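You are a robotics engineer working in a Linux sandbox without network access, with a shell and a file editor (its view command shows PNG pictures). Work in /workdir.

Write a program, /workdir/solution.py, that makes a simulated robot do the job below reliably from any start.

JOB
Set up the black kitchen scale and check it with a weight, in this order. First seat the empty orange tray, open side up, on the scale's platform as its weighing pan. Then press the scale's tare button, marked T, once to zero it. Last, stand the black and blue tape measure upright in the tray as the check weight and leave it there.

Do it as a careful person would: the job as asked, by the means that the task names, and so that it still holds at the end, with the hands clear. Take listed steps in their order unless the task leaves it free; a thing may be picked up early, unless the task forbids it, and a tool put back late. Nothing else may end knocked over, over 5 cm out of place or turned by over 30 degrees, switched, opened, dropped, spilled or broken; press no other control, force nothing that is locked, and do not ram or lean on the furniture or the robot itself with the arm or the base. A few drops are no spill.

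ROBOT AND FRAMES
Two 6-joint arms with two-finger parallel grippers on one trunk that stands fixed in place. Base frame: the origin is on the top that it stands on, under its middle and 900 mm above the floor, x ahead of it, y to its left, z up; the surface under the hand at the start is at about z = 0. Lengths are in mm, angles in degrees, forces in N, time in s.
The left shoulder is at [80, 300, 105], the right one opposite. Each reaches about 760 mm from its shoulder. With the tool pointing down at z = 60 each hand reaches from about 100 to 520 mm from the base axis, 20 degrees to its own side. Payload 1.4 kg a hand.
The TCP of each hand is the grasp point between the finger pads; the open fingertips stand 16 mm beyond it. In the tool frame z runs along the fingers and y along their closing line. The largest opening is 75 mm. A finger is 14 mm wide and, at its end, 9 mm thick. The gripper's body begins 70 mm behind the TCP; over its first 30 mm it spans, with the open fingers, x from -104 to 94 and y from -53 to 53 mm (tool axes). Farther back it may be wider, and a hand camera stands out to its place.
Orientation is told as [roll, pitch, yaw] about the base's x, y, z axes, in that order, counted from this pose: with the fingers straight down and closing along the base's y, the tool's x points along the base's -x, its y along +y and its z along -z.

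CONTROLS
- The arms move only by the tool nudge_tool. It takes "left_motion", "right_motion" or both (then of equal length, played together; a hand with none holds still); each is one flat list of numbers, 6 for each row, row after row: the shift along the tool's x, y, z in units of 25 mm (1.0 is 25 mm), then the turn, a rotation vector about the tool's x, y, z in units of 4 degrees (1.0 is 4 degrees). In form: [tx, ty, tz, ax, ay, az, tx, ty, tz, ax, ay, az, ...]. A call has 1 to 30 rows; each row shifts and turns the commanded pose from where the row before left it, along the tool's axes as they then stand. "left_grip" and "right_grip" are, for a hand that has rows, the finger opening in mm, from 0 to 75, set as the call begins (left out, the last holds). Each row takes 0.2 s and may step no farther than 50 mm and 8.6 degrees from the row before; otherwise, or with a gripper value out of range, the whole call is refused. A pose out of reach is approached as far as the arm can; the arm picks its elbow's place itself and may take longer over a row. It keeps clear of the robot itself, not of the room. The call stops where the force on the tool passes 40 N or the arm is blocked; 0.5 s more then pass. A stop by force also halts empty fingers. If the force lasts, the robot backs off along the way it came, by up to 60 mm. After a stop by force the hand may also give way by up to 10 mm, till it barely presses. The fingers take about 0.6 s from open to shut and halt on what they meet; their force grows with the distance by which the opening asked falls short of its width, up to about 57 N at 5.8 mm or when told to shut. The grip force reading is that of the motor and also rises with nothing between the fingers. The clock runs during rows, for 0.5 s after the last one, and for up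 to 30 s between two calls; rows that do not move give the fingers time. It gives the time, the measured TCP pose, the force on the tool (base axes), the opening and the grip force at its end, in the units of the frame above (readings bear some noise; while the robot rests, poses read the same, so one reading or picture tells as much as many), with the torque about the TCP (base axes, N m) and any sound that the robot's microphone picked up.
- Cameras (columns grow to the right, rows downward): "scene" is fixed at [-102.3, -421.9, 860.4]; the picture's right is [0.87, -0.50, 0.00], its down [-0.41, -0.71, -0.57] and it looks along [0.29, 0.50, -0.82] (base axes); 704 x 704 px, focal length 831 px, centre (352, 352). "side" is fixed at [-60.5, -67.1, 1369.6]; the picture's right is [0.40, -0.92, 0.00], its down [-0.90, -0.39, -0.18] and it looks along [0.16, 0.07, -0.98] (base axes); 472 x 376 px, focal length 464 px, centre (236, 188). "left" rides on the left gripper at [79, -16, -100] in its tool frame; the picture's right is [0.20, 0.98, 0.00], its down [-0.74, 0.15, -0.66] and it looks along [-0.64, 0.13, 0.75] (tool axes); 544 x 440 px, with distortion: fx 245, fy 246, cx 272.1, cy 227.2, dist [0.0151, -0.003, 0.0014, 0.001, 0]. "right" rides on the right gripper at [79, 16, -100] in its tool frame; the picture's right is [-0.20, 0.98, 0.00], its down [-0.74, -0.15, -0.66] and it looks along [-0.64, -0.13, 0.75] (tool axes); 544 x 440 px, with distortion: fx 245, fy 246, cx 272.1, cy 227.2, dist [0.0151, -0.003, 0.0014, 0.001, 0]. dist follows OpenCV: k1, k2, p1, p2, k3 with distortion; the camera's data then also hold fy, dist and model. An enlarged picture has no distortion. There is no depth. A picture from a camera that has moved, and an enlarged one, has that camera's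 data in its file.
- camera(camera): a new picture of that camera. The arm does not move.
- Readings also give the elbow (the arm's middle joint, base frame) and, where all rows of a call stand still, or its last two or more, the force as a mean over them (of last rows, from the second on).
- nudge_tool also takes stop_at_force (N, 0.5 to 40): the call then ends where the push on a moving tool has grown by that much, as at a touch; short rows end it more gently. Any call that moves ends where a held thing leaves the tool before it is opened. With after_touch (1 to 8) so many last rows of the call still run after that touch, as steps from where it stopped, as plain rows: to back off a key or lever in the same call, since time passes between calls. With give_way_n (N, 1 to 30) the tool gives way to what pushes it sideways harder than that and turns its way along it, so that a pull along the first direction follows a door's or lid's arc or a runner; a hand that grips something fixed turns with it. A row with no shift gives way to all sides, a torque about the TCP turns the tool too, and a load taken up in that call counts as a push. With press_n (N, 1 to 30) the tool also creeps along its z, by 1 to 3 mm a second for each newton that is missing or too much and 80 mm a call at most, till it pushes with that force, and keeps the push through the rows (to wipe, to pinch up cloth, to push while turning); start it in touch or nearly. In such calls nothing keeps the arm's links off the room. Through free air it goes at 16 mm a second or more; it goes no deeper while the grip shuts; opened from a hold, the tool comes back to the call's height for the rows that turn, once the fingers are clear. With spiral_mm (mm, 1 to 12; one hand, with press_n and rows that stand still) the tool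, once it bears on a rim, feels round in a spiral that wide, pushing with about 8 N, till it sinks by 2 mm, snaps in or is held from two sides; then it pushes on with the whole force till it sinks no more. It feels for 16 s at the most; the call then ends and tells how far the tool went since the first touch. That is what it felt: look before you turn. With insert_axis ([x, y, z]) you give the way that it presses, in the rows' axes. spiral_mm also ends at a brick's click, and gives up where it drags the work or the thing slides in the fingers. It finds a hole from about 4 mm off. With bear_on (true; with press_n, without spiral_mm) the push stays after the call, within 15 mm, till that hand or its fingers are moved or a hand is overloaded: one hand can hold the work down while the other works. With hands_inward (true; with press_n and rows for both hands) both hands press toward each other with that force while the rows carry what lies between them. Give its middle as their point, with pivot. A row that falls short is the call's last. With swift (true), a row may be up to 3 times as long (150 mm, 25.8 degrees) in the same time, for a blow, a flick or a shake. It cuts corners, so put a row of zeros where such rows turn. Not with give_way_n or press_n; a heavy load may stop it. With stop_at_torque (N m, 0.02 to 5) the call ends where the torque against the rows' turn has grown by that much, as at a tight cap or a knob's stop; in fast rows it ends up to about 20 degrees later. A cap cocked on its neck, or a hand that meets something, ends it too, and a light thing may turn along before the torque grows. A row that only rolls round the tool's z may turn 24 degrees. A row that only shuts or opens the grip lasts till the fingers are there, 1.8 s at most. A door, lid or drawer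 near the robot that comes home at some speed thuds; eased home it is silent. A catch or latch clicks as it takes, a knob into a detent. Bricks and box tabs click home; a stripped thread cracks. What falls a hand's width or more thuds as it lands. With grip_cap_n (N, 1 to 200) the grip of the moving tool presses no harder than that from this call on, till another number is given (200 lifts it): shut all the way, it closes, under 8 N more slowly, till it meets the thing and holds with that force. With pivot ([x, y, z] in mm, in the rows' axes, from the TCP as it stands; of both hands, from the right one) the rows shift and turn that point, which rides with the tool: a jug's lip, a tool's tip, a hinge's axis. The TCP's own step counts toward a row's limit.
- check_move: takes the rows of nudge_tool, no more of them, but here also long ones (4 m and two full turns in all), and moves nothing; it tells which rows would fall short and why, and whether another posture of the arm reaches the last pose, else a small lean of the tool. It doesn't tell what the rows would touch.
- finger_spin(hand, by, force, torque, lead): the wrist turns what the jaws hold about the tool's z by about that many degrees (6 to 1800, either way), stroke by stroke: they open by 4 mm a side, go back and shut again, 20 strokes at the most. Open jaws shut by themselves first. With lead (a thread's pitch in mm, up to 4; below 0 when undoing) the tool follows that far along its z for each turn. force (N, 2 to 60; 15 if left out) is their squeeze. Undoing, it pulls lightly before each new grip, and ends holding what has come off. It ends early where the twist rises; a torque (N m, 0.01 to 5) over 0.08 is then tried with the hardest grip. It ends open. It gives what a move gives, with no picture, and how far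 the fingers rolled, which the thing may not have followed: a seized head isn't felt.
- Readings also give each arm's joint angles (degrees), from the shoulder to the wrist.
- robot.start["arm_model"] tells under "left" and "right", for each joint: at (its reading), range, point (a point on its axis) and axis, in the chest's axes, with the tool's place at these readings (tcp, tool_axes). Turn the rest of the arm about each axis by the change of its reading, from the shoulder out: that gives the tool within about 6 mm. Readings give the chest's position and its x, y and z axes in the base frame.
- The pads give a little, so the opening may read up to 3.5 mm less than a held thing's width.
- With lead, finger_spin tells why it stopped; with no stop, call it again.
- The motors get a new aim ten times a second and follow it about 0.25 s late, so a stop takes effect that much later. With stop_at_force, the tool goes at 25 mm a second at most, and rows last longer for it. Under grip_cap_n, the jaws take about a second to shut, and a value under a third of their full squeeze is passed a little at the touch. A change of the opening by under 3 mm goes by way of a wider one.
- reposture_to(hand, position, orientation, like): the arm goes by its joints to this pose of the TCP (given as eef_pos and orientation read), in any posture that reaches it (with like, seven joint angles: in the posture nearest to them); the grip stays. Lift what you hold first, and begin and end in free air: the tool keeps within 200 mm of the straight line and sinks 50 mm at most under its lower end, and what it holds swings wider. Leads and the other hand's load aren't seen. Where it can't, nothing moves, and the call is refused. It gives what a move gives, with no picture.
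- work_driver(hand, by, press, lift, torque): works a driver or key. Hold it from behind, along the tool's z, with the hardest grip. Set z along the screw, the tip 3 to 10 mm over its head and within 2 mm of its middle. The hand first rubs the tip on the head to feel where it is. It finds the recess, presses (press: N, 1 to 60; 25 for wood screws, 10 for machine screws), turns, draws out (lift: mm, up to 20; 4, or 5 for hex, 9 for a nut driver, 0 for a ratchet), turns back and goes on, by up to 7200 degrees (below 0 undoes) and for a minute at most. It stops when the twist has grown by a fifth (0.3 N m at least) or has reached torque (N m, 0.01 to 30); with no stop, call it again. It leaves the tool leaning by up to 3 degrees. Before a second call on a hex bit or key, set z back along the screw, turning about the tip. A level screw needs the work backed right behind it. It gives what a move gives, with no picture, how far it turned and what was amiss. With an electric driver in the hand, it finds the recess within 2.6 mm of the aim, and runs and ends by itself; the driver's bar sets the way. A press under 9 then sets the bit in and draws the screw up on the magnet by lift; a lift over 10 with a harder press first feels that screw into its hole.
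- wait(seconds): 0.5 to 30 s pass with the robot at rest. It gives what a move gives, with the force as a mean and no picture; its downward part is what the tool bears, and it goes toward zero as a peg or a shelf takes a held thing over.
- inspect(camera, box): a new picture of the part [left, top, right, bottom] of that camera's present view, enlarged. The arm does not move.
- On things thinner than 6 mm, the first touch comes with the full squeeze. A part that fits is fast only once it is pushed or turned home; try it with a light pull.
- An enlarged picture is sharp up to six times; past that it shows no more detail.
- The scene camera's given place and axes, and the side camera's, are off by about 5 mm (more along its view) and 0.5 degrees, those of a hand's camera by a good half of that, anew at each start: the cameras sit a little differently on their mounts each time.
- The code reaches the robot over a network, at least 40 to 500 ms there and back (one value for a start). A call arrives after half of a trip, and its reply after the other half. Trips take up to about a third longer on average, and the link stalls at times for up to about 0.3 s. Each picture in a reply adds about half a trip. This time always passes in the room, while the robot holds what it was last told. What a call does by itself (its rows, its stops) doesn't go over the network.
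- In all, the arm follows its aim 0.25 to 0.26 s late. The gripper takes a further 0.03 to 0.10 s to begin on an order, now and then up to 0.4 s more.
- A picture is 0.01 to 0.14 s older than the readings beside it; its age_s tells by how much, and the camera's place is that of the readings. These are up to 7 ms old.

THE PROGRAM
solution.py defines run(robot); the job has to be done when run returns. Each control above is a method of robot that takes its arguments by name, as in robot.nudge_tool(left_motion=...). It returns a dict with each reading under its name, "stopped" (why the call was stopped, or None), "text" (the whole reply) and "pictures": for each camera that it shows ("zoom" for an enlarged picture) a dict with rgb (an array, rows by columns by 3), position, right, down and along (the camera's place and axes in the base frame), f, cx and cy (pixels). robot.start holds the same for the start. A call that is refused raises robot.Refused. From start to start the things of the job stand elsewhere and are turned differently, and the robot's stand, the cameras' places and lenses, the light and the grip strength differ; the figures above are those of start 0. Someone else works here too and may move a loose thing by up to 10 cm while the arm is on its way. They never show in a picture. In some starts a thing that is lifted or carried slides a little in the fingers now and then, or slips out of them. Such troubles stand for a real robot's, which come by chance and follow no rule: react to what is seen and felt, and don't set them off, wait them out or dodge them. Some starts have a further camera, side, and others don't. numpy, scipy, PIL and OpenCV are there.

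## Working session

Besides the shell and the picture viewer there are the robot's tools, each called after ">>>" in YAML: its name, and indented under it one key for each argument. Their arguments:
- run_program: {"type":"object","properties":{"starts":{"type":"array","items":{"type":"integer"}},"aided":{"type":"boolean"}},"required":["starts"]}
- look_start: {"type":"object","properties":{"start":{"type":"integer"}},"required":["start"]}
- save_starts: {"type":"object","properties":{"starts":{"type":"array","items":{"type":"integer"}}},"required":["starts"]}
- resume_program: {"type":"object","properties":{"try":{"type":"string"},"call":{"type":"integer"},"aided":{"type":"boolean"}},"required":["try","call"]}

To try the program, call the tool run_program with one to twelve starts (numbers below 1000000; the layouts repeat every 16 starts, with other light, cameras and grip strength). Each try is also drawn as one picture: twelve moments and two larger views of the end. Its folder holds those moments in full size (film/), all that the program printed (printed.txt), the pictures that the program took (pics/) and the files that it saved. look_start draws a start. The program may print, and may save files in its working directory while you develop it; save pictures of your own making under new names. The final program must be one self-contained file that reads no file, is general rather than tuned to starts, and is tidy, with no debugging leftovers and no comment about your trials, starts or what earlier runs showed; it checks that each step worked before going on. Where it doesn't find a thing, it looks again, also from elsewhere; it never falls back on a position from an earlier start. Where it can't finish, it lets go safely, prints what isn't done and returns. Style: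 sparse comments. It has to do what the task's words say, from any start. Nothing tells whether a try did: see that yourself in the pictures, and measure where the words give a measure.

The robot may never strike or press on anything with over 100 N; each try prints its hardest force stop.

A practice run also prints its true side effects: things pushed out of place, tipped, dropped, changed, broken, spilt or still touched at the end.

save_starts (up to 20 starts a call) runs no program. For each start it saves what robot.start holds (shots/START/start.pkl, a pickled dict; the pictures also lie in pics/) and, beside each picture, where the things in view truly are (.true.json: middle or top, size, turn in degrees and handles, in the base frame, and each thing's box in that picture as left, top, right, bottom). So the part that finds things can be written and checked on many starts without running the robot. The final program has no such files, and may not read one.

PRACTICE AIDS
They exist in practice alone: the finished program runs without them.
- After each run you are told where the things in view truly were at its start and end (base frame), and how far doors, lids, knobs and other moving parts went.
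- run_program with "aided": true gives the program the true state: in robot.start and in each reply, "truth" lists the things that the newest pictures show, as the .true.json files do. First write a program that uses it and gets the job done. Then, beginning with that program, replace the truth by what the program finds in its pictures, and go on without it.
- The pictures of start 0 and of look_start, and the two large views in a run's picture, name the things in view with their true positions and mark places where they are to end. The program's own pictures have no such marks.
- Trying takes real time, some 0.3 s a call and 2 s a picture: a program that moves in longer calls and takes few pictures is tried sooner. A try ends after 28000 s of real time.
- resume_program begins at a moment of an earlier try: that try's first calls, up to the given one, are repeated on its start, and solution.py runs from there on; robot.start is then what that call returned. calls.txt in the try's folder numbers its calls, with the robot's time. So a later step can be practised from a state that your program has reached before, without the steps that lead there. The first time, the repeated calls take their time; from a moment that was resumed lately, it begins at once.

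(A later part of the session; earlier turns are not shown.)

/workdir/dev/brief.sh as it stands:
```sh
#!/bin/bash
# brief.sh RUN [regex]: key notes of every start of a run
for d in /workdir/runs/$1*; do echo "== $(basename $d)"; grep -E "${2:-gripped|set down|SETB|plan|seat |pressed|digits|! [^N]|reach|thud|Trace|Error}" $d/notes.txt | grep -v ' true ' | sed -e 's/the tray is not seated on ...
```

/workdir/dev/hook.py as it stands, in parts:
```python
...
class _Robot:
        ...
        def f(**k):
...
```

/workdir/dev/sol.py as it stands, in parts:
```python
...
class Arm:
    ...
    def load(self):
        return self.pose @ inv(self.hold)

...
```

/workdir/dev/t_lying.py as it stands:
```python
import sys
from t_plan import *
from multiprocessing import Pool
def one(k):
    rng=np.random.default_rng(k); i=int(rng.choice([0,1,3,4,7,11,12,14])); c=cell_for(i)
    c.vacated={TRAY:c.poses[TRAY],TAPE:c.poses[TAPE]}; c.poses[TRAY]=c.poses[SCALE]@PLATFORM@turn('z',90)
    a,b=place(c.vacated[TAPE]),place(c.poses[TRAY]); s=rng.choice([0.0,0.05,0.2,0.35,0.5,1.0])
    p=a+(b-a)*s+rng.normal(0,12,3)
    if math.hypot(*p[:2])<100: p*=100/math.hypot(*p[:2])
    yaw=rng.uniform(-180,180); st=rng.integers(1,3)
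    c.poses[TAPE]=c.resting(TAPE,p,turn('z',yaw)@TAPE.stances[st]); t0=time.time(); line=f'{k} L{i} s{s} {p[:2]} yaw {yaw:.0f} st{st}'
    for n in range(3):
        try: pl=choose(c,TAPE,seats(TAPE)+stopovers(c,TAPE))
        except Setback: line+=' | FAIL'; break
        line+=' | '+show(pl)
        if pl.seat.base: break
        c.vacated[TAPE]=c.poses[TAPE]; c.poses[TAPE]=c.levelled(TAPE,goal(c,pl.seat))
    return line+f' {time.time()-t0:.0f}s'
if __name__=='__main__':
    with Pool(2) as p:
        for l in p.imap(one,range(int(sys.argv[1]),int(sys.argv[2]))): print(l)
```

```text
truly, at the end (base frame, mm): printed tray middle [498.0, -430.0, 33.0], turned 89.0 degrees; kitchen scale pan top [498.0, -430.0, 18.0], turned -90.0 degrees; kitchen scale tare button middle [394.0, -485.0, 19.0], slid to -0.0 (shut 0.0, open 2.0); tape measure middle [502.0, -424.0, 55.0], turned 15.0 degrees; printed gear middle [220.0, -475.0, 4.0], turned -90.0 degrees; printed bracket middle [220.0, -545.0, 20.0], turned -16.0 degrees; printed gear middle [295.0, -490.0, 4.0], turned -53.0 degrees; glue stick cap middle [230.0, -270.0, 79.0], turned -90.0 degrees; sanding block middle [240.0, -620.0, 15.0], turned -10.0 degrees; engraver start button middle [238.0, 270.0, 53.0], slid to -0.0 (shut 0.0, open 2.0); printed bracket middle [325.0, -565.0, 20.0], turned 21.0 degrees; glue stick middle [230.0, -270.0, 39.0], turned -90.0 degrees; engraver gantry middle [452.0, 436.0, 117.0], slid to -0.0 (shut -80.0, open 110.0); printed cube middle [210.0, -685.0, 10.0], turned 58.0 degrees; printed cube middle [270.0, -685.0, 10.0], turned 95.0 degrees; engraver power switch middle [237.0, 205.0, 52.0], turned to -12.0 degrees (shut -12.0, open 12.0)
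truly, parts that move: kitchen scale tare button slides from 0 (shut) to 2 (open) mm: -0 at the start, -0 to -0 on the way, -0 at the end; engraver start button slides from 0 (shut) to 2 (open) mm: -0 at the start, -0 to -0 on the way, -0 at the end; laser head slides from 0 (shut) to 310 (open) mm: -0 at the start, -0 to -0 on the way, -0 at the end; engraver power switch turns from -12 (shut) to 12 (open) degrees: -12 at the start, -12 to -12 on the way, -12 at the end; engraver gantry slides from -80 (shut) to 110 (open) mm: -0 at the start, -0 to -0 on the way, -0 at the end; dryer heat dial turns from 0 (shut) to 180 (open) degrees: 0 at the start, 0 to 0 on the way, 0 at the end; clip lever turns from 0 (shut) to 35 (open) degrees: -0 at the start, -0 to -0 on the way, -0 at the end; middle left small parts cabinet drawer slides from 0 (shut) to 125 (open) mm: 0 at the start, 0 to 0 on the way, 0 at the end
Done.

start 104: the program ran to its end; ended at 160 s after 78 calls; force stops 0; side effects: none; picture: runs/017_start104/film.png
truly, at the start (base frame, mm): printed tray middle [240.0, 109.0, 15.0], turned 0.0 degrees; kitchen scale pan top [498.0, 70.0, 18.0], turned -90.0 degrees; kitchen scale tare button middle [394.0, 15.0, 19.0], slid to -0.0 (shut 0.0, open 2.0); tape measure middle [106.0, -31.0, 33.0], turned -161.0 degrees; dryer heat dial middle [432.0, 300.0, 57.0], turned to 0.0 degrees (shut 0.0, open 180.0); failed print middle [370.0, 303.0, 9.0], turned -90.0 degrees; printed knob middle [350.0, -175.0, 13.0], turned 132.0 degrees; printed block middle [450.0, -250.0, 18.0], turned -90.0 degrees; printed cup middle [450.0, -150.0, 38.0], turned -90.0 degrees; dryer start button middle [435.0, 430.0, 53.0], slid to -0.0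 (shut 0.0, open 2.0); scorched coaster middle [350.0, 215.0, 3.0], turned -82.0 degrees; printed cube middle [270.0, -185.0, 10.0], turned 95.0 degrees; glass cleaner bottle middle [480.0, -370.0, 112.0], turned 110.0 degrees; lid middle [460.0, -50.0, 94.0], turned -90.0 degrees; glue stick cap middle [230.0, 230.0, 79.0], turned -90.0 degrees; sponge middle [510.0, 198.0, 16.0]
truly, at the end (base frame, mm): printed tray middle [500.0, 72.0, 33.0], turned -90.0 degrees; kitchen scale pan top [498.0, 70.0, 18.0], turned -90.0 degrees; kitchen scale tare button middle [394.0, 15.0, 19.0], slid to -0.0 (shut 0.0, open 2.0); tape measure middle [504.0, 73.0, 55.0], turned 15.0 degrees; pair of laser goggles middle [299.0, 414.0, 25.0], turned -86.0 degrees; plywood coaster middle [225.0, 530.0, 3.0], turned -87.0 degrees; clip lever middle [201.0, 287.0, 10.0], turned to -0.0 degrees (shut 0.0, open 35.0); binder clip middle [201.0, 284.0, 5.0], turned 10.0 degrees; glue stick cap middle [230.0, 230.0, 79.0], turned -90.0 degrees; cleaning cloth middle [298.0, -322.0, 1.0]; binder clip middle [384.0, 497.0, 5.0], turned -60.0 degrees; dryer start button middle [435.0, 430.0, 53.0], slid to -0.0 (shut 0.0, open 2.0); glue stick middle [230.0, 230.0, 39.0], turned -90.0 degrees; glass cleaner bottle trigger middle [490.0, -399.0, 180.0], turned to -0.0 degrees (shut 0.0, open 20.0); failed print middle [370.0, 303.0, 9.0], turned -90.0 degrees; dryer heat dial middle [432.0, 300.0, 57.0], turned to 0.0 degrees (shut 0.0, open 180.0)
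truly, parts that move: kitchen scale tare button slides from 0 (shut) to 2 (open) mm: -0 at the start, -0 to -0 on the way, -0 at the end; dryer heat dial turns from 0 (shut) to 180 (open) degrees: 0 at the start, 0 to 0 on the way, 0 at the end; dryer start button slides from 0 (shut) to 2 (open) mm: -0 at the start, -0 to -0 on the way, -0 at the end; glass cleaner bottle trigger turns from 0 (shut) to 20 (open) degrees: -0 at the start, -0 to -0 on the way, -0 at the end; clip lever turns from 0 (shut) to 35 (open) degrees: -0 at the start, -0 to -0 on the way, -0 at the end; clip lever turns from 0 (shut) to 35 (open) degrees: -0 at the start, -0 to -0 on the way, -0 at the end; clip lever turns from 0 (shut) to 35 (open) degrees: -0 at the start, -0 to -0 on the way, -0 at the end; dryer lid turns from 0 (shut) to 100 (open) degrees: -0 at the start, -0 to -0 on the way, -0 at the end
Done.

start 105: the program ran to its end; ended at 176 s after 76 calls; force stops 0; side effects: none; picture: runs/017_start105/film.png
truly, at the start (base frame, mm): printed tray middle [240.0, 59.0, 15.0], turned 0.0 degrees; kitchen scale pan top [498.0, 20.0, 18.0], turned -90.0 degrees; kitchen scale tare button middle [394.0, -35.0, 19.0], slid to -0.0 (shut 0.0, open 2.0); tape measure middle [113.0, 44.0, 33.0], turned 2.0 degrees; dryer heat dial middle [432.0, 250.0, 57.0], turned to 0.0 degrees (shut 0.0, open 180.0); dryer start button middle [435.0, 380.0, 53.0], slid to -0.0 (shut 0.0, open 2.0); printed block middle [450.0, -300.0, 18.0], turned -90.0 degrees; failed print middle [370.0, 253.0, 9.0], turned -90.0 degrees; printed knob middle [350.0, -225.0, 13.0], turned 132.0 degrees; glass cleaner bottle middle [480.0, -420.0, 112.0], turned 110.0 degrees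; printed cup middle [450.0, -200.0, 38.0], turned -90.0 degrees; cleaning cloth middle [298.0, -372.0, 1.0]; spool dryer middle [559.0, 310.0, 46.0], turned -90.0 degrees; glass cleaner bottle trigger middle [490.0, -449.0, 180.0], turned to -0.0 degrees (shut 0.0, open 20.0); printed cube middle [270.0, -235.0, 10.0], turned 95.0 degrees; pair of laser goggles middle [299.0, 364.0, 25.0], turned -86.0 degrees
truly, at the end (base frame, mm): printed tray middle [497.0, 19.0, 33.0], turned -90.0 degrees; kitchen scale pan top [498.0, 20.0, 18.0], turned -90.0 degrees; kitchen scale tare button middle [394.0, -35.0, 19.0], slid to -0.0 (shut 0.0, open 2.0); tape measure middle [497.0, 20.0, 55.0], turned 89.0 degrees; plywood coaster middle [225.0, 480.0, 3.0], turned -87.0 degrees; pair of laser goggles middle [299.0, 364.0, 25.0], turned -86.0 degrees; engraver power switch middle [237.0, 655.0, 52.0], turned to -12.0 degrees (shut -12.0, open 12.0); engraver mains cord middle [322.0, 561.0, 21.0]; cleaning cloth middle [298.0, -372.0, 1.0]; clip lever middle [387.0, 449.0, 10.0], turned to -0.0 degrees (shut 0.0, open 35.0); binder clip middle [384.0, 447.0, 5.0], turned -60.0 degrees; engraver start button middle [238.0, 720.0, 53.0], slid to -0.0 (shut 0.0, open 2.0); clip lever middle [201.0, 237.0, 10.0], turned to -0.0 degrees (shut 0.0, open 35.0); binder clip middle [201.0, 234.0, 5.0], turned 10.0 degrees; dryer start button middle [435.0, 380.0, 53.0], slid to -0.0 (shut 0.0, open 2.0); printed cube middle [210.0, -235.0, 10.0], turned 58.0 degrees
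truly, parts that move: kitchen scale tare button slides from 0 (shut) to 2 (open) mm: -0 at the start, -0 to -0 on the way, -0 at the end; dryer heat dial turns from 0 (shut) to 180 (open) degrees: 0 at the start, 0 to 0 on the way, 0 at the end; dryer start button slides from 0 (shut) to 2 (open) mm: -0 at the start, -0 to -0 on the way, -0 at the end; glass cleaner bottle trigger turns from 0 (shut) to 20 (open) degrees: -0 at the start, -0 to -0 on the way, -0 at the end; clip lever turns from 0 (shut) to 35 (open) degrees: -0 at the start, -0 to -0 on the way, -0 at the end; engraver start button slides from 0 (shut) to 2 (open) mm: -0 at the start, -0 to -0 on the way, -0 at the end; clip lever turns from 0 (shut) to 35 (open) degrees: -0 at the start, -0 to -0 on the way, -0 at the end; engraver power switch turns from -12 (shut) to 12 (open) degrees: -12 at the start, -12 to -12 on the way, -12 at the end
Done.

start 106: the program ran to its end; ended at 156 s after 68 calls; force stops 0; side effects: none; picture: runs/017_start106/film.png
truly, at the start (base frame, mm): printed tray middle [240.0, 109.0, 15.0], turned 0.0 degrees; kitchen scale pan top [498.0, 70.0, 18.0], turned -90.0 degrees; kitchen scale tare button middle [394.0, 15.0, 19.0], slid to -0.0 (shut 0.0, open 2.0); tape measure middle [82.0, -119.0, 33.0], turned 27.0 degrees; dryer heat dial middle [432.0, 300.0, 57.0], turned to 0.0 degrees (shut 0.0, open 180.0); failed print middle [370.0, 303.0, 9.0], turned -90.0 degrees; printed knob middle [350.0, -175.0, 13.0], turned 132.0 degrees; printed block middle [450.0, -250.0, 18.0], turned -90.0 degrees; printed cup middle [450.0, -150.0, 38.0], turned -90.0 degrees; scorched coaster middle [350.0, 215.0, 3.0], turned -82.0 degrees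; dryer start button middle [435.0, 430.0, 53.0], slid to -0.0 (shut 0.0, open 2.0); printed cube middle [270.0, -185.0, 10.0], turned 95.0 degrees; glass cleaner bottle middle [480.0, -370.0, 112.0], turned 110.0 degrees; sponge middle [510.0, 198.0, 16.0]; spool dryer middle [559.0, 360.0, 46.0], turned -90.0 degrees; glue stick cap middle [230.0, 230.0, 79.0], turned -90.0 degrees
truly, at the end (base frame, mm): printed tray middle [501.0, 70.0, 33.0], turned -90.0 degrees; kitchen scale pan top [498.0, 70.0, 18.0], turned -90.0 degrees; kitchen scale tare button middle [394.0, 15.0, 19.0], slid to -0.0 (shut 0.0, open 2.0); tape measure middle [505.0, 67.0, 55.0], turned 166.0 degrees; pair of laser goggles middle [299.0, 414.0, 25.0], turned -86.0 degrees; plywood coaster middle [225.0, 530.0, 3.0], turned -87.0 degrees; clip lever middle [201.0, 287.0, 10.0], turned to -0.0 degrees (shut 0.0, open 35.0); glue stick cap middle [230.0, 230.0, 79.0], turned -90.0 degrees; binder clip middle [201.0, 284.0, 5.0], turned 10.0 degrees; engraver mains cord middle [322.0, 611.0, 21.0]; cleaning cloth middle [298.0, -322.0, 1.0]; clip lever middle [387.0, 499.0, 10.0], turned to -0.0 degrees (shut 0.0, open 35.0); binder clip middle [384.0, 497.0, 5.0], turned -60.0 degrees; glue stick middle [230.0, 230.0, 39.0], turned -90.0 degrees; dryer start button middle [435.0, 430.0, 53.0], slid to -0.0 (shut 0.0, open 2.0); engraver power switch middle [237.0, 705.0, 52.0], turned to -12.0 degrees (shut -12.0, open 12.0)
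truly, parts that move: kitchen scale tare button slides from 0 (shut) to 2 (open) mm: -0 at the start, -0 to -0 on the way, -0 at the end; dryer heat dial turns from 0 (shut) to 180 (open) degrees: 0 at the start, 0 to 0 on the way, 0 at the end; dryer start button slides from 0 (shut) to 2 (open) mm: -0 at the start, -0 to -0 on the way, -0 at the end; glass cleaner bottle trigger turns from 0 (shut) to 20 (open) degrees: -0 at the start, -0 to -0 on the way, -0 at the end; clip lever turns from 0 (shut) to 35 (open) degrees: -0 at the start, -0 to -0 on the way, -0 at the end; clip lever turns from 0 (shut) to 35 (open) degrees: -0 at the start, -0 to -0 on the way, -0 at the end; engraver power switch turns from -12 (shut) to 12 (open) degrees: -12 at the start, -12 to -12 on the way, -12 at the end; clip lever turns from 0 (shut) to 35 (open) degrees: -0 at the start, -0 to -0 on the way, -0 at the end
Done.

start 108: the program ran to its end; ended at 160 s after 70 calls; force stops 0; side effects: none; picture: runs/017_start108/film.png
truly, at the start (base frame, mm): printed tray middle [240.0, 159.0, 15.0], turned 0.0 degrees; kitchen scale pan top [498.0, 120.0, 18.0], turned -90.0 degrees; kitchen scale tare button middle [394.0, 65.0, 19.0], slid to -0.0 (shut 0.0, open 2.0); tape measure middle [25.0, 124.0, 33.0], turned -41.0 degrees; dryer heat dial middle [432.0, 350.0, 57.0], turned to 0.0 degrees (shut 0.0, open 180.0); failed print middle [370.0, 353.0, 9.0], turned -90.0 degrees; scorched coaster middle [350.0, 265.0, 3.0], turned -82.0 degrees; cleaning cloth middle [298.0, -272.0, 1.0]; sponge middle [510.0, 248.0, 16.0]; glue stick cap middle [230.0, 280.0, 79.0], turned -90.0 degrees; glass cleaner bottle middle [480.0, -320.0, 112.0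], turned 110.0 degrees; glue stick middle [230.0, 280.0, 39.0], turned -90.0 degrees; glass cleaner bottle trigger middle [490.0, -349.0, 180.0], turned to -0.0 degrees (shut 0.0, open 20.0); dryer start button middle [435.0, 480.0, 53.0], slid to -0.0 (shut 0.0, open 2.0); printed cube middle [270.0, -135.0, 10.0], turned 95.0 degrees; spool dryer middle [559.0, 410.0, 46.0], turned -90.0 degrees
truly, at the end (base frame, mm): printed tray middle [497.0, 120.0, 33.0], turned -90.0 degrees; kitchen scale pan top [498.0, 120.0, 18.0], turned -90.0 degrees; kitchen scale tare button middle [394.0, 65.0, 19.0], slid to -0.0 (shut 0.0, open 2.0); tape measure middle [502.0, 122.0, 55.0], turned -31.0 degrees; pair of laser goggles middle [299.0, 464.0, 25.0], turned -86.0 degrees; glue stick cap middle [230.0, 280.0, 79.0], turned -90.0 degrees; plywood coaster middle [225.0, 580.0, 3.0], turned -87.0 degrees; clip lever middle [201.0, 337.0, 10.0], turned to -0.0 degrees (shut 0.0, open 35.0); binder clip middle [201.0, 334.0, 5.0], turned 10.0 degrees; glue stick middle [230.0, 280.0, 39.0], turned -90.0 degrees; clip lever middle [387.0, 549.0, 10.0], turned to -0.0 degrees (shut 0.0, open 35.0); failed print middle [370.0, 353.0, 9.0], turned -90.0 degrees; binder clip middle [384.0, 547.0, 5.0], turned -60.0 degrees; engraver mains cord middle [322.0, 661.0, 21.0]; dryer heat dial middle [432.0, 350.0, 57.0], turned to 0.0 degrees (shut 0.0, open 180.0); cleaning cloth middle [298.0, -272.0, 1.0]
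truly, parts that move: kitchen scale tare button slides from 0 (shut) to 2 (open) mm: -0 at the start, -0 to -0 on the way, -0 at the end; dryer heat dial turns from 0 (shut) to 180 (open) degrees: 0 at the start, 0 to 0 on the way, 0 at the end; glass cleaner bottle trigger turns from 0 (shut) to 20 (open) degrees: -0 at the start, -0 to -0 on the way, -0 at the end; dryer start button slides from 0 (shut) to 2 (open) mm: -0 at the start, -0 to -0 on the way, -0 at the end; clip lever turns from 0 (shut) to 35 (open) degrees: -0 at the start, -0 to -0 on the way, -0 at the end; clip lever turns from 0 (shut) to 35 (open) degrees: -0 at the start, -0 to -0 on the way, -0 at the end; clip lever turns from 0 (shut) to 35 (open) degrees: -0 at the start, -0 to -0 on the way, -0 at the end; dryer lid turns from 0 (shut) to 100 (open) degrees: -0 at the start, -0 to -0 on the way, -0 at the end
Done.

start 109: the program ran to its end; ended at 136 s after 64 calls; force stops 0; side effects: none; picture: runs/017_start109/film.png
truly, at the start (base frame, mm): printed tray middle [240.0, 109.0, 15.0], turned 0.0 degrees; kitchen scale pan top [498.0, 70.0, 18.0], turned -90.0 degrees; kitchen scale tare button middle [394.0, 15.0, 19.0], slid to -0.0 (shut 0.0, open 2.0); tape measure middle [81.0, -111.0, 33.0], turned 0.0 degrees; dryer heat dial middle [432.0, 300.0, 57.0], turned to 0.0 degrees (shut 0.0, open 180.0); failed print middle [370.0, 303.0, 9.0], turned -90.0 degrees; printed knob middle [350.0, -175.0, 13.0], turned 132.0 degrees; printed block middle [450.0, -250.0, 18.0], turned -90.0 degrees; printed cup middle [450.0, -150.0, 38.0], turned -90.0 degrees; scorched coaster middle [350.0, 215.0, 3.0], turned -82.0 degrees; dryer start button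 middle [435.0, 430.0, 53.0], slid to -0.0 (shut 0.0, open 2.0); glass cleaner bottle middle [480.0, -370.0, 112.0], turned 110.0 degrees; printed cube middle [270.0, -185.0, 10.0], turned 95.0 degrees; sponge middle [510.0, 198.0, 16.0]; cleaning cloth middle [298.0, -322.0, 1.0]; glue stick cap middle [230.0, 230.0, 79.0], turned -90.0 degrees
truly, at the end (base frame, mm): printed tray middle [498.0, 71.0, 33.0], turned -90.0 degrees; kitchen scale pan top [498.0, 70.0, 18.0], turned -90.0 degrees; kitchen scale tare button middle [394.0, 15.0, 19.0], slid to -0.0 (shut 0.0, open 2.0); tape measure middle [499.0, 72.0, 55.0], turned -15.0 degrees; pair of laser goggles middle [299.0, 414.0, 25.0], turned -86.0 degrees; plywood coaster middle [225.0, 530.0, 3.0], turned -87.0 degrees; engraver mains cord middle [322.0, 611.0, 21.0]; cleaning cloth middle [298.0, -322.0, 1.0]; clip lever middle [201.0, 287.0, 10.0], turned to -0.0 degrees (shut 0.0, open 35.0); binder clip middle [201.0, 284.0, 5.0], turned 10.0 degrees; glue stick cap middle [230.0, 230.0, 79.0], turned -90.0 degrees; clip lever middle [387.0, 499.0, 10.0], turned to -0.0 degrees (shut 0.0, open 35.0); binder clip middle [384.0, 497.0, 5.0], turned -60.0 degrees; dryer start button middle [435.0, 430.0, 53.0], slid to -0.0 (shut 0.0, open 2.0); glue stick middle [230.0, 230.0, 39.0], turned -90.0 degrees; glass cleaner bottle trigger middle [490.0, -399.0, 180.0], turned to -0.0 degrees (shut 0.0, open 20.0)
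truly, parts that move: kitchen scale tare button slides from 0 (shut) to 2 (open) mm: -0 at the start, -0 to -0 on the way, -0 at the end; dryer heat dial turns from 0 (shut) to 180 (open) degrees: 0 at the start, 0 to 0 on the way, 0 at the end; dryer start button slides from 0 (shut) to 2 (open) mm: -0 at the start, -0 to -0 on the way, -0 at the end; glass cleaner bottle trigger turns from 0 (shut) to 20 (open) degrees: -0 at the start, -0 to -0 on the way, -0 at the end; clip lever turns from 0 (shut) to 35 (open) degrees: -0 at the start, -0 to -0 on the way, -0 at the end; clip lever turns from 0 (shut) to 35 (open) degrees: -0 at the start, -0 to -0 on the way, -0 at the end; clip lever turns from 0 (shut) to 35 (open) degrees: -0 at the start, -0 to -0 on the way, -0 at the end; dryer lid turns from 0 (shut) to 100 (open) degrees: -0 at the start, -0 to -0 on the way, -0 at the end
Done.

start 110: the program ran to its end; ended at 172 s after 69 calls; force stops 0; side effects: none; picture: runs/017_start110/film.png
truly, at the start (base frame, mm): printed tray middle [190.0, 59.0, 15.0], turned 0.0 degrees; kitchen scale pan top [448.0, 20.0, 18.0], turned -90.0 degrees; kitchen scale tare button middle [344.0, -35.0, 19.0], slid to -0.0 (shut 0.0, open 2.0); tape measure middle [17.0, -113.0, 33.0], turned 73.0 degrees; dryer heat dial middle [382.0, 250.0, 57.0], turned to 0.0 degrees (shut 0.0, open 180.0); printed cup middle [400.0, -200.0, 38.0], turned -90.0 degrees; dryer start button middle [385.0, 380.0, 53.0], slid to -0.0 (shut 0.0, open 2.0); lid middle [410.0, -100.0, 94.0], turned -90.0 degrees; printed block middle [400.0, -300.0, 18.0], turned -90.0 degrees; dryer lid middle [533.0, 310.0, 98.0], turned to -0.0 degrees (shut 0.0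, open 100.0); printed knob middle [300.0, -225.0, 13.0], turned 132.0 degrees; spool dryer middle [509.0, 310.0, 46.0], turned -90.0 degrees; bead jar middle [410.0, -100.0, 49.0], turned -90.0 degrees; failed print middle [320.0, 253.0, 9.0], turned -90.0 degrees; bolt middle [576.0, -262.0, 119.0], turned -83.0 degrees; sponge middle [460.0, 148.0, 16.0]
truly, at the end (base frame, mm): printed tray middle [451.0, 26.0, 33.0], turned -90.0 degrees; kitchen scale pan top [448.0, 20.0, 18.0], turned -90.0 degrees; kitchen scale tare button middle [344.0, -35.0, 19.0], slid to -0.0 (shut 0.0, open 2.0); tape measure middle [456.0, 25.0, 55.0], turned 15.0 degrees; plywood coaster middle [175.0, 480.0, 3.0], turned -87.0 degrees; pair of laser goggles middle [249.0, 364.0, 25.0], turned -86.0 degrees; engraver mains cord middle [272.0, 561.0, 21.0]; cleaning cloth middle [248.0, -372.0, 1.0]; glass cleaner bottle trigger middle [440.0, -449.0, 180.0], turned to -0.0 degrees (shut 0.0, open 20.0); clip lever middle [337.0, 449.0, 10.0], turned to -0.0 degrees (shut 0.0, open 35.0); binder clip middle [334.0, 447.0, 5.0], turned -60.0 degrees; glass cleaner bottle middle [430.0, -420.0, 112.0], turned 110.0 degrees; dryer start button middle [385.0, 380.0, 53.0], slid to -0.0 (shut 0.0, open 2.0); engraver plug middle [420.0, 548.0, 48.0], turned -90.0 degrees; printed cube middle [160.0, -235.0, 10.0], turned 58.0 degrees; clip lever middle [151.0, 237.0, 10.0], turned to -0.0 degrees (shut 0.0, open 35.0)
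truly, parts that move: kitchen scale tare button slides from 0 (shut) to 2 (open) mm: -0 at the start, -0 to -0 on the way, -0 at the end; dryer heat dial turns from 0 (shut) to 180 (open) degrees: 0 at the start, 0 to 0 on the way, 0 at the end; dryer start button slides from 0 (shut) to 2 (open) mm: -0 at the start, -0 to -0 on the way, -0 at the end; dryer lid turns from 0 (shut) to 100 (open) degrees: -0 at the start, -0 to -0 on the way, -0 at the end; engraver power switch turns from -12 (shut) to 12 (open) degrees: -12 at the start, -12 to -12 on the way, -12 at the end; clip lever turns from 0 (shut) to 35 (open) degrees: -0 at the start, -0 to -0 on the way, -0 at the end; engraver start button slides from 0 (shut) to 2 (open) mm: -0 at the start, -0 to -0 on the way, -0 at the end; clip lever turns from 0 (shut) to 35 (open) degrees: -0 at the start, -0 to -0 on the way, -0 at the end
Done.

start 111: the program ran to its end; ended at 164 s after 74 calls; force stops 0; side effects: none; picture: runs/017_start111/film.png
truly, at the start (base frame, mm): printed tray middle [240.0, 59.0, 15.0], turned 0.0 degrees; kitchen scale pan top [498.0, 20.0, 18.0], turned -90.0 degrees; kitchen scale tare button middle [394.0, -35.0, 19.0], slid to -0.0 (shut 0.0, open 2.0); tape measure middle [10.0, -120.0, 33.0], turned -180.0 degrees; dryer heat dial middle [432.0, 250.0, 57.0], turned to 0.0 degrees (shut 0.0, open 180.0); dryer start button middle [435.0, 380.0, 53.0], slid to -0.0 (shut 0.0, open 2.0); printed block middle [450.0, -300.0, 18.0], turned -90.0 degrees; failed print middle [370.0, 253.0, 9.0], turned -90.0 degrees; printed knob middle [350.0, -225.0, 13.0], turned 132.0 degrees; glass cleaner bottle middle [480.0, -420.0, 112.0], turned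 110.0 degrees; printed cup middle [450.0, -200.0, 38.0], turned -90.0 degrees; spool dryer middle [559.0, 310.0, 46.0], turned -90.0 degrees; cleaning cloth middle [298.0, -372.0, 1.0]; glass cleaner bottle trigger middle [490.0, -449.0, 180.0], turned to -0.0 degrees (shut 0.0, open 20.0); pair of laser goggles middle [299.0, 364.0, 25.0], turned -86.0 degrees; scorched coaster middle [350.0, 165.0, 3.0], turned -82.0 degrees
truly, at the end (base frame, mm): printed tray middle [499.0, 16.0, 33.0], turned -91.0 degrees; kitchen scale pan top [498.0, 20.0, 18.0], turned -90.0 degrees; kitchen scale tare button middle [394.0, -35.0, 19.0], slid to -0.0 (shut 0.0, open 2.0); tape measure middle [512.0, 12.0, 55.0], turned -17.0 degrees; plywood coaster middle [225.0, 480.0, 3.0], turned -87.0 degrees; pair of laser goggles middle [299.0, 364.0, 25.0], turned -86.0 degrees; engraver power switch middle [237.0, 655.0, 52.0], turned to -12.0 degrees (shut -12.0, open 12.0); engraver mains cord middle [322.0, 561.0, 21.0]; cleaning cloth middle [298.0, -372.0, 1.0]; clip lever middle [387.0, 449.0, 10.0], turned to -0.0 degrees (shut 0.0, open 35.0); binder clip middle [384.0, 447.0, 5.0], turned -60.0 degrees; clip lever middle [201.0, 237.0, 10.0], turned to -0.0 degrees (shut 0.0, open 35.0); dryer start button middle [435.0, 380.0, 53.0], slid to -0.0 (shut 0.0, open 2.0); printed cube middle [210.0, -235.0, 10.0], turned 58.0 degrees; binder clip middle [201.0, 234.0, 5.0], turned 10.0 degrees; glass cleaner bottle trigger middle [490.0, -449.0, 180.0], turned to -0.0 degrees (shut 0.0, open 20.0)
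truly, parts that move: kitchen scale tare button slides from 0 (shut) to 2 (open) mm: -0 at the start, -0 to -0 on the way, -0 at the end; dryer heat dial turns from 0 (shut) to 180 (open) degrees: 0 at the start, 0 to 0 on the way, 0 at the end; dryer start button slides from 0 (shut) to 2 (open) mm: -0 at the start, -0 to -0 on the way, -0 at the end; glass cleaner bottle trigger turns from 0 (shut) to 20 (open) degrees: -0 at the start, -0 to -0 on the way, -0 at the end; engraver power switch turns from -12 (shut) to 12 (open) degrees: -12 at the start, -12 to -12 on the way, -12 at the end; clip lever turns from 0 (shut) to 35 (open) degrees: -0 at the start, -0 to -0 on the way, -0 at the end; clip lever turns from 0 (shut) to 35 (open) degrees: -0 at the start, -0 to -0 on the way, -0 at the end; engraver start button slides from 0 (shut) to 2 (open) mm: -0 at the start, -0 to -0 on the way, -0 at the end
Done.

start 112: the program ran to its end; ended at 177 s after 73 calls; force stops 0; side effects: none; picture: runs/017_start112/film.png
truly, at the start (base frame, mm): printed tray middle [219.0, 134.0, 15.0], turned 7.0 degrees; kitchen scale pan top [498.0, 70.0, 18.0], turned -90.0 degrees; kitchen scale tare button middle [394.0, 15.0, 19.0], slid to -0.0 (shut 0.0, open 2.0); tape measure middle [60.0, -126.0, 33.0], turned 47.0 degrees; dryer heat dial middle [432.0, 300.0, 57.0], turned to 0.0 degrees (shut 0.0, open 180.0); failed print middle [370.0, 303.0, 9.0], turned -90.0 degrees; printed knob middle [350.0, -175.0, 13.0], turned 132.0 degrees; printed block middle [450.0, -250.0, 18.0], turned -90.0 degrees; printed cup middle [450.0, -150.0, 38.0], turned -90.0 degrees; scorched coaster middle [350.0, 215.0, 3.0], turned -82.0 degrees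; dryer start button middle [435.0, 430.0, 53.0], slid to -0.0 (shut 0.0, open 2.0); printed cube middle [270.0, -185.0, 10.0], turned 95.0 degrees; glass cleaner bottle middle [480.0, -370.0, 112.0], turned 110.0 degrees; sponge middle [510.0, 198.0, 16.0]; glue stick cap middle [230.0, 230.0, 79.0], turned -90.0 degrees; spool dryer middle [559.0, 360.0, 46.0], turned -90.0 degrees
truly, at the end (base frame, mm): printed tray middle [501.0, 73.0, 33.0], turned -90.0 degrees; kitchen scale pan top [498.0, 70.0, 18.0], turned -90.0 degrees; kitchen scale tare button middle [394.0, 15.0, 19.0], slid to -0.0 (shut 0.0, open 2.0); tape measure middle [506.0, 74.0, 55.0], turned -165.0 degrees; pair of laser goggles middle [299.0, 414.0, 25.0], turned -86.0 degrees; plywood coaster middle [225.0, 530.0, 3.0], turned -87.0 degrees; clip lever middle [201.0, 287.0, 10.0], turned to -0.0 degrees (shut 0.0, open 35.0); binder clip middle [201.0, 284.0, 5.0], turned 10.0 degrees; glue stick cap middle [230.0, 230.0, 79.0], turned -90.0 degrees; engraver mains cord middle [322.0, 611.0, 21.0]; cleaning cloth middle [298.0, -322.0, 1.0]; glue stick middle [230.0, 230.0, 39.0], turned -90.0 degrees; glass cleaner bottle trigger middle [490.0, -399.0, 180.0], turned to -0.0 degrees (shut 0.0, open 20.0); failed print middle [370.0, 303.0, 9.0], turned -90.0 degrees; glass cleaner bottle middle [480.0, -370.0, 112.0], turned 110.0 degrees; dryer heat dial middle [432.0, 300.0, 57.0], turned to 0.0 degrees (shut 0.0, open 180.0)
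truly, parts that move: kitchen scale tare button slides from 0 (shut) to 2 (open) mm: -0 at the start, -0 to -0 on the way, -0 at the end; dryer heat dial turns from 0 (shut) to 180 (open) degrees: 0 at the start, 0 to 0 on the way, 0 at the end; dryer start button slides from 0 (shut) to 2 (open) mm: -0 at the start, -0 to -0 on the way, -0 at the end; glass cleaner bottle trigger turns from 0 (shut) to 20 (open) degrees: -0 at the start, -0 to -0 on the way, -0 at the end; clip lever turns from 0 (shut) to 35 (open) degrees: -0 at the start, -0 to -0 on the way, -0 at the end; engraver power switch turns from -12 (shut) to 12 (open) degrees: -12 at the start, -12 to -12 on the way, -12 at the end; clip lever turns from 0 (shut) to 35 (open) degrees: -0 at the start, -0 to -0 on the way, -0 at the end; clip lever turns from 0 (shut) to 35 (open) degrees: -0 at the start, -0 to -0 on the way, -0 at the end
Done.
```

```bash
cd /workdir/dev; ./brief.sh 017 'SETB|thud|plan.*tape|Trace|! [^N]'; awk -F'[][]' '$2>=50' ../runs/017_start102/notes.txt | grep -v 'jar\|glue' | cut -c1-170
```

```text
== 017_start100
[46] plan left tape 32.39 22.91 hold [ 0. 0. 42.] yaw 0 tilt 20 gap 68.0 seat [0. 0. 3.] 105 0
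== 017_start101
[52] plan left tape 23.24 15.88 hold [ 0. 0. 42.] yaw 0 tilt 20 gap 68.0 seat [0. 0. 3.] 75 0
== 017_start102
[53] plan left tape 29.40 21.00 hold [ 0. 0. 42.] yaw 0 tilt 25 gap 68.0 seat [0. 0. 3.] 105 0
== 017_start103
[45] plan right tape 35.60 25.00 hold [ 0. 0. 42.] yaw 0 tilt 15 gap 68.0 seat [0. 0. 3.] 105 0
== 017_start104
[53] plan left tape 28.21 20.86 hold [ 0. 0. 42.] yaw 0 tilt 35 gap 68.0 seat [0. 0. 3.] 105 0
== 017_start105
[46] plan left tape 29.02 23.00 hold [ 0. 0. 42.] yaw 180 tilt 25 gap 68.0 seat [0. 0. 3.] -120 0
[50] plan left tape 11.18 16.91 hold [ 0. 8. 33.3] yaw -90 tilt 25 gap 75.0 seat [0. 0. 3.] 180 0
== 017_start106
[47] plan left tape 35.10 25.00 hold [ 0. 0. 42.] yaw 180 tilt 20 gap 68.0 seat [0. 0. 3.] -105 0
== 017_start108
[47] plan left tape 23.22 22.39 hold [-8. 0. 44.] yaw 0 tilt 25 gap 60.0 seat [0. 0. 3.] 60 0
== 017_start109
[43] plan left tape 32.50 23.00 hold [ 0. 0. 42.] yaw 0 tilt 20 gap 68.0 seat [0. 0. 3.] 75 0
== 017_start110
[45] plan right tape 15.62 10.78 hold [ 0. 0. 42.] yaw 0 tilt 30 gap 68.0 seat [0. 0. 3.] 105 0
== 017_start111
[50] plan left tape 31.28 22.83 hold [ 0. 0. 42.] yaw 0 tilt 30 gap 68.0 seat [0. 0. 3.] 75 0
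== 017_start112
[49] plan left tape 34.60 25.00 hold [ 0. 0. 42.] yaw 180 tilt 25 gap 68.0 seat [0. 0. 3.] 105 0
[52]    true ed tray [498, 70, 33] -90 0 ale pan [498, 70, 18] -90  measure [71, -109, 33] -177 1
[52] hand left scale 0.40 sup 0.96 len 445/171 at [484.4  70.2  -0. ] yaw -0.0 lean 0.1
[52] hand left tray 0.79 sup 0.96 len 395/0 at [501.   70.5  18.1] yaw -89.7 lean 0.1
[53]    true ed tray [498, 70, 33] -90 0 ale pan [498, 70, 18] -90  measure [71, -109, 33] -177 1
[53] digits [1]
[53] state ['the tape measure does not stand in the tray'] [2.1 0.3 0.1]
[53] plan left tape measure 29.40 21.00 hold [ 0.  0. 42.] yaw 0 tilt 25 gap 68.0 seat [0. 0. 3.] 105 0
[57]    true ed tray [498, 70, 33] -90 0 ale pan [498, 70, 18] -90  measure [71, -109, 33] -177 1
[57] bearing left ring 2.39 sup 0.82 len 145/0 at [0.  0.  0.1] yaw -0.0 lean 0.0
[57] hand left tape measure 0.19 sup 0.80 len 194/0 at [  71.9 -109.2   -0. ] yaw -176.3 lean 0.0
[59]    true ed tray [498, 70, 33] -90 0 ale pan [498, 70, 18] -90  measure [71, -109, 33] -177 1
[59] bearing left ring 0.33 sup 0.80 len 138/0 at [0. 0. 0.] yaw 0.0 lean 0.0
[59] hand left tape measure 0.02 sup 0.78 len 194/0 at [  71.9 -109.2   -0. ] yaw -176.2 lean 0.0
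[62] gripped 31.90 [-1.5 -0.8 42.5]
[69]    true ed tray [498, 70, 33] -90 0 ale pan [498, 70, 18] -90  measure [496, 73, 98] 14 1
[69] hand left tray 1.69 sup 1.00 len 374/0 at [502.3  69.8  18. ] yaw -89.5 lean 0.1
[74] set down [ 0.4  0.1 -1.3] [4.0, -2.7, 4.7]
[78]    true ed tray [498, 69, 33] -90 0 ale pan [498, 70, 18] -90  measure [501, 73, 55] 15 1
[78] hand left scale 1.18 sup 0.97 len 438/172 at [484.5  70.   -0.1] yaw -0.1 lean 0.1
[78] hand left tray 0.60 sup 0.97 len 347/0 at [501.7  69.7  18.1] yaw -89.7 lean 0.1
[78] hand left tape measure 0.59 sup 0.99 len 170/0 at [505.8  72.1  21. ] yaw 15.0 lean 0.1
[78] state [] [ 2.7 -0.3  0.1]
```

View /workdir/runs/017_start102/film.png

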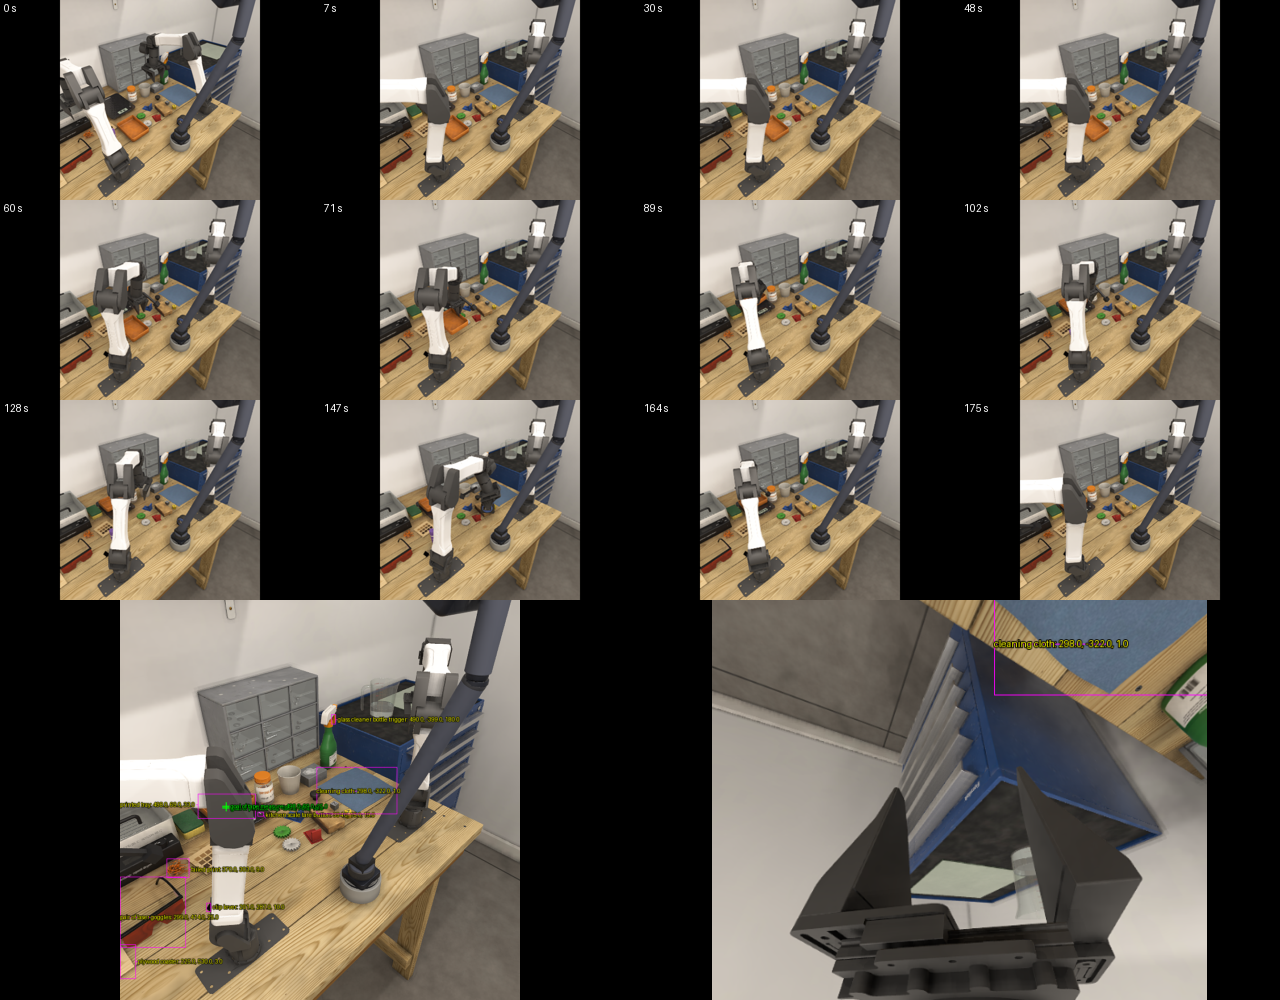

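```bash
cd /workdir/dev; python3 - <<'E'
import pickle
L=pickle.load(open('/workdir/runs/017_start102/log.pkl','rb'))
for i,(n,k,r) in enumerate(L):
    if 'truth' in r and r.get('pictures'):
        th=r['truth']['things'] if isinstance(r['truth'],dict) else r['truth']
        print(i+1,n,k.get('camera'),r.get('time_s'),[(o.get('centre'),o.get('yaw')) for o in th if 'gear' in o['name']])
E
ls ../runs/017_start102/film; python3 - <<'E'
import cv2,glob,numpy as np
fs=sorted(glob.glob('/workdir/runs/017_start102/film/*'))
ims=[cv2.imread(f) for f in fs if 'scene' in f or True]
print([(f.split('/')[-1],i.shape) for f,i in zip(fs,ims)][:3])
out=[cv2.resize(i[int(i.shape[0]*.45):int(i.shape[0]*.8),int(i.shape[1]*.25):int(i.shape[1]*.6)],(330,330)) for i in ims[:12]]
cv2.imwrite('/workdir/tmp/a.png',np.vstack([np.hstack(out[k:k+4]) for k in (0,4,8)]))
E
```

```text
1 start None 0.0 []
4 camera scene None []
5 inspect scene None []
6 inspect scene None []
7 inspect scene None []
8 inspect scene None []
9 inspect scene None []
10 inspect scene None []
11 inspect scene None []
12 inspect scene None []
13 camera side None []
14 inspect side None []
15 inspect side None []
16 inspect side None []
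19 camera left None [([295.0, 10.0, 4.0], -53.0), ([220.0, 25.0, 4.0], -90.0)]
21 camera left None [([220.0, 25.0, 4.0], -90.0), ([295.0, 10.0, 4.0], -53.0)]
23 camera left None [([220.0, 25.0, 4.0], -90.0), ([295.0, 10.0, 4.0], -53.0)]
29 camera left None [([234.0, 25.0, 4.0], -56.0), ([295.0, 10.0, 4.0], -53.0)]
33 camera left None [([295.0, 10.0, 4.0], -53.0), ([234.0, 25.0, 4.0], -56.0)]
43 camera left None [([295.0, 10.0, 4.0], -53.0), ([234.0, 25.0, 4.0], -56.0)]
45 camera left None [([295.0, 10.0, 4.0], -53.0), ([234.0, 25.0, 4.0], -56.0)]
47 camera left None [([295.0, 10.0, 4.0], -53.0), ([234.0, 25.0, 4.0], -56.0)]
52 camera left None [([295.0, 10.0, 4.0], -53.0), ([234.0, 25.0, 4.0], -56.0)]
53 inspect left None [([295.0, 10.0, 4.0], -53.0), ([234.0, 25.0, 4.0], -56.0)]
57 camera left None [([234.0, 25.0, 4.0], -56.0), ([295.0, 10.0, 4.0], -53.0)]
59 camera left None [([234.0, 25.0, 4.0], -56.0), ([295.0, 10.0, 4.0], -53.0)]
69 camera left None [([295.0, 10.0, 4.0], -53.0)]
78 camera left None [([295.0, 10.0, 4.0], -53.0), ([234.0, 25.0, 4.0], -56.0)]
00_0s.png
01_7s.png
02_30s.png
03_48s.png
04_60s.png
05_71s.png
06_89s.png
07_102s.png
08_128s.png
09_147s.png
10_164s.png
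11_175s.png
[('00_0s.png', (400, 640, 3)), ('01_7s.png', (400, 640, 3)), ('02_30s.png', (400, 640, 3))]
```

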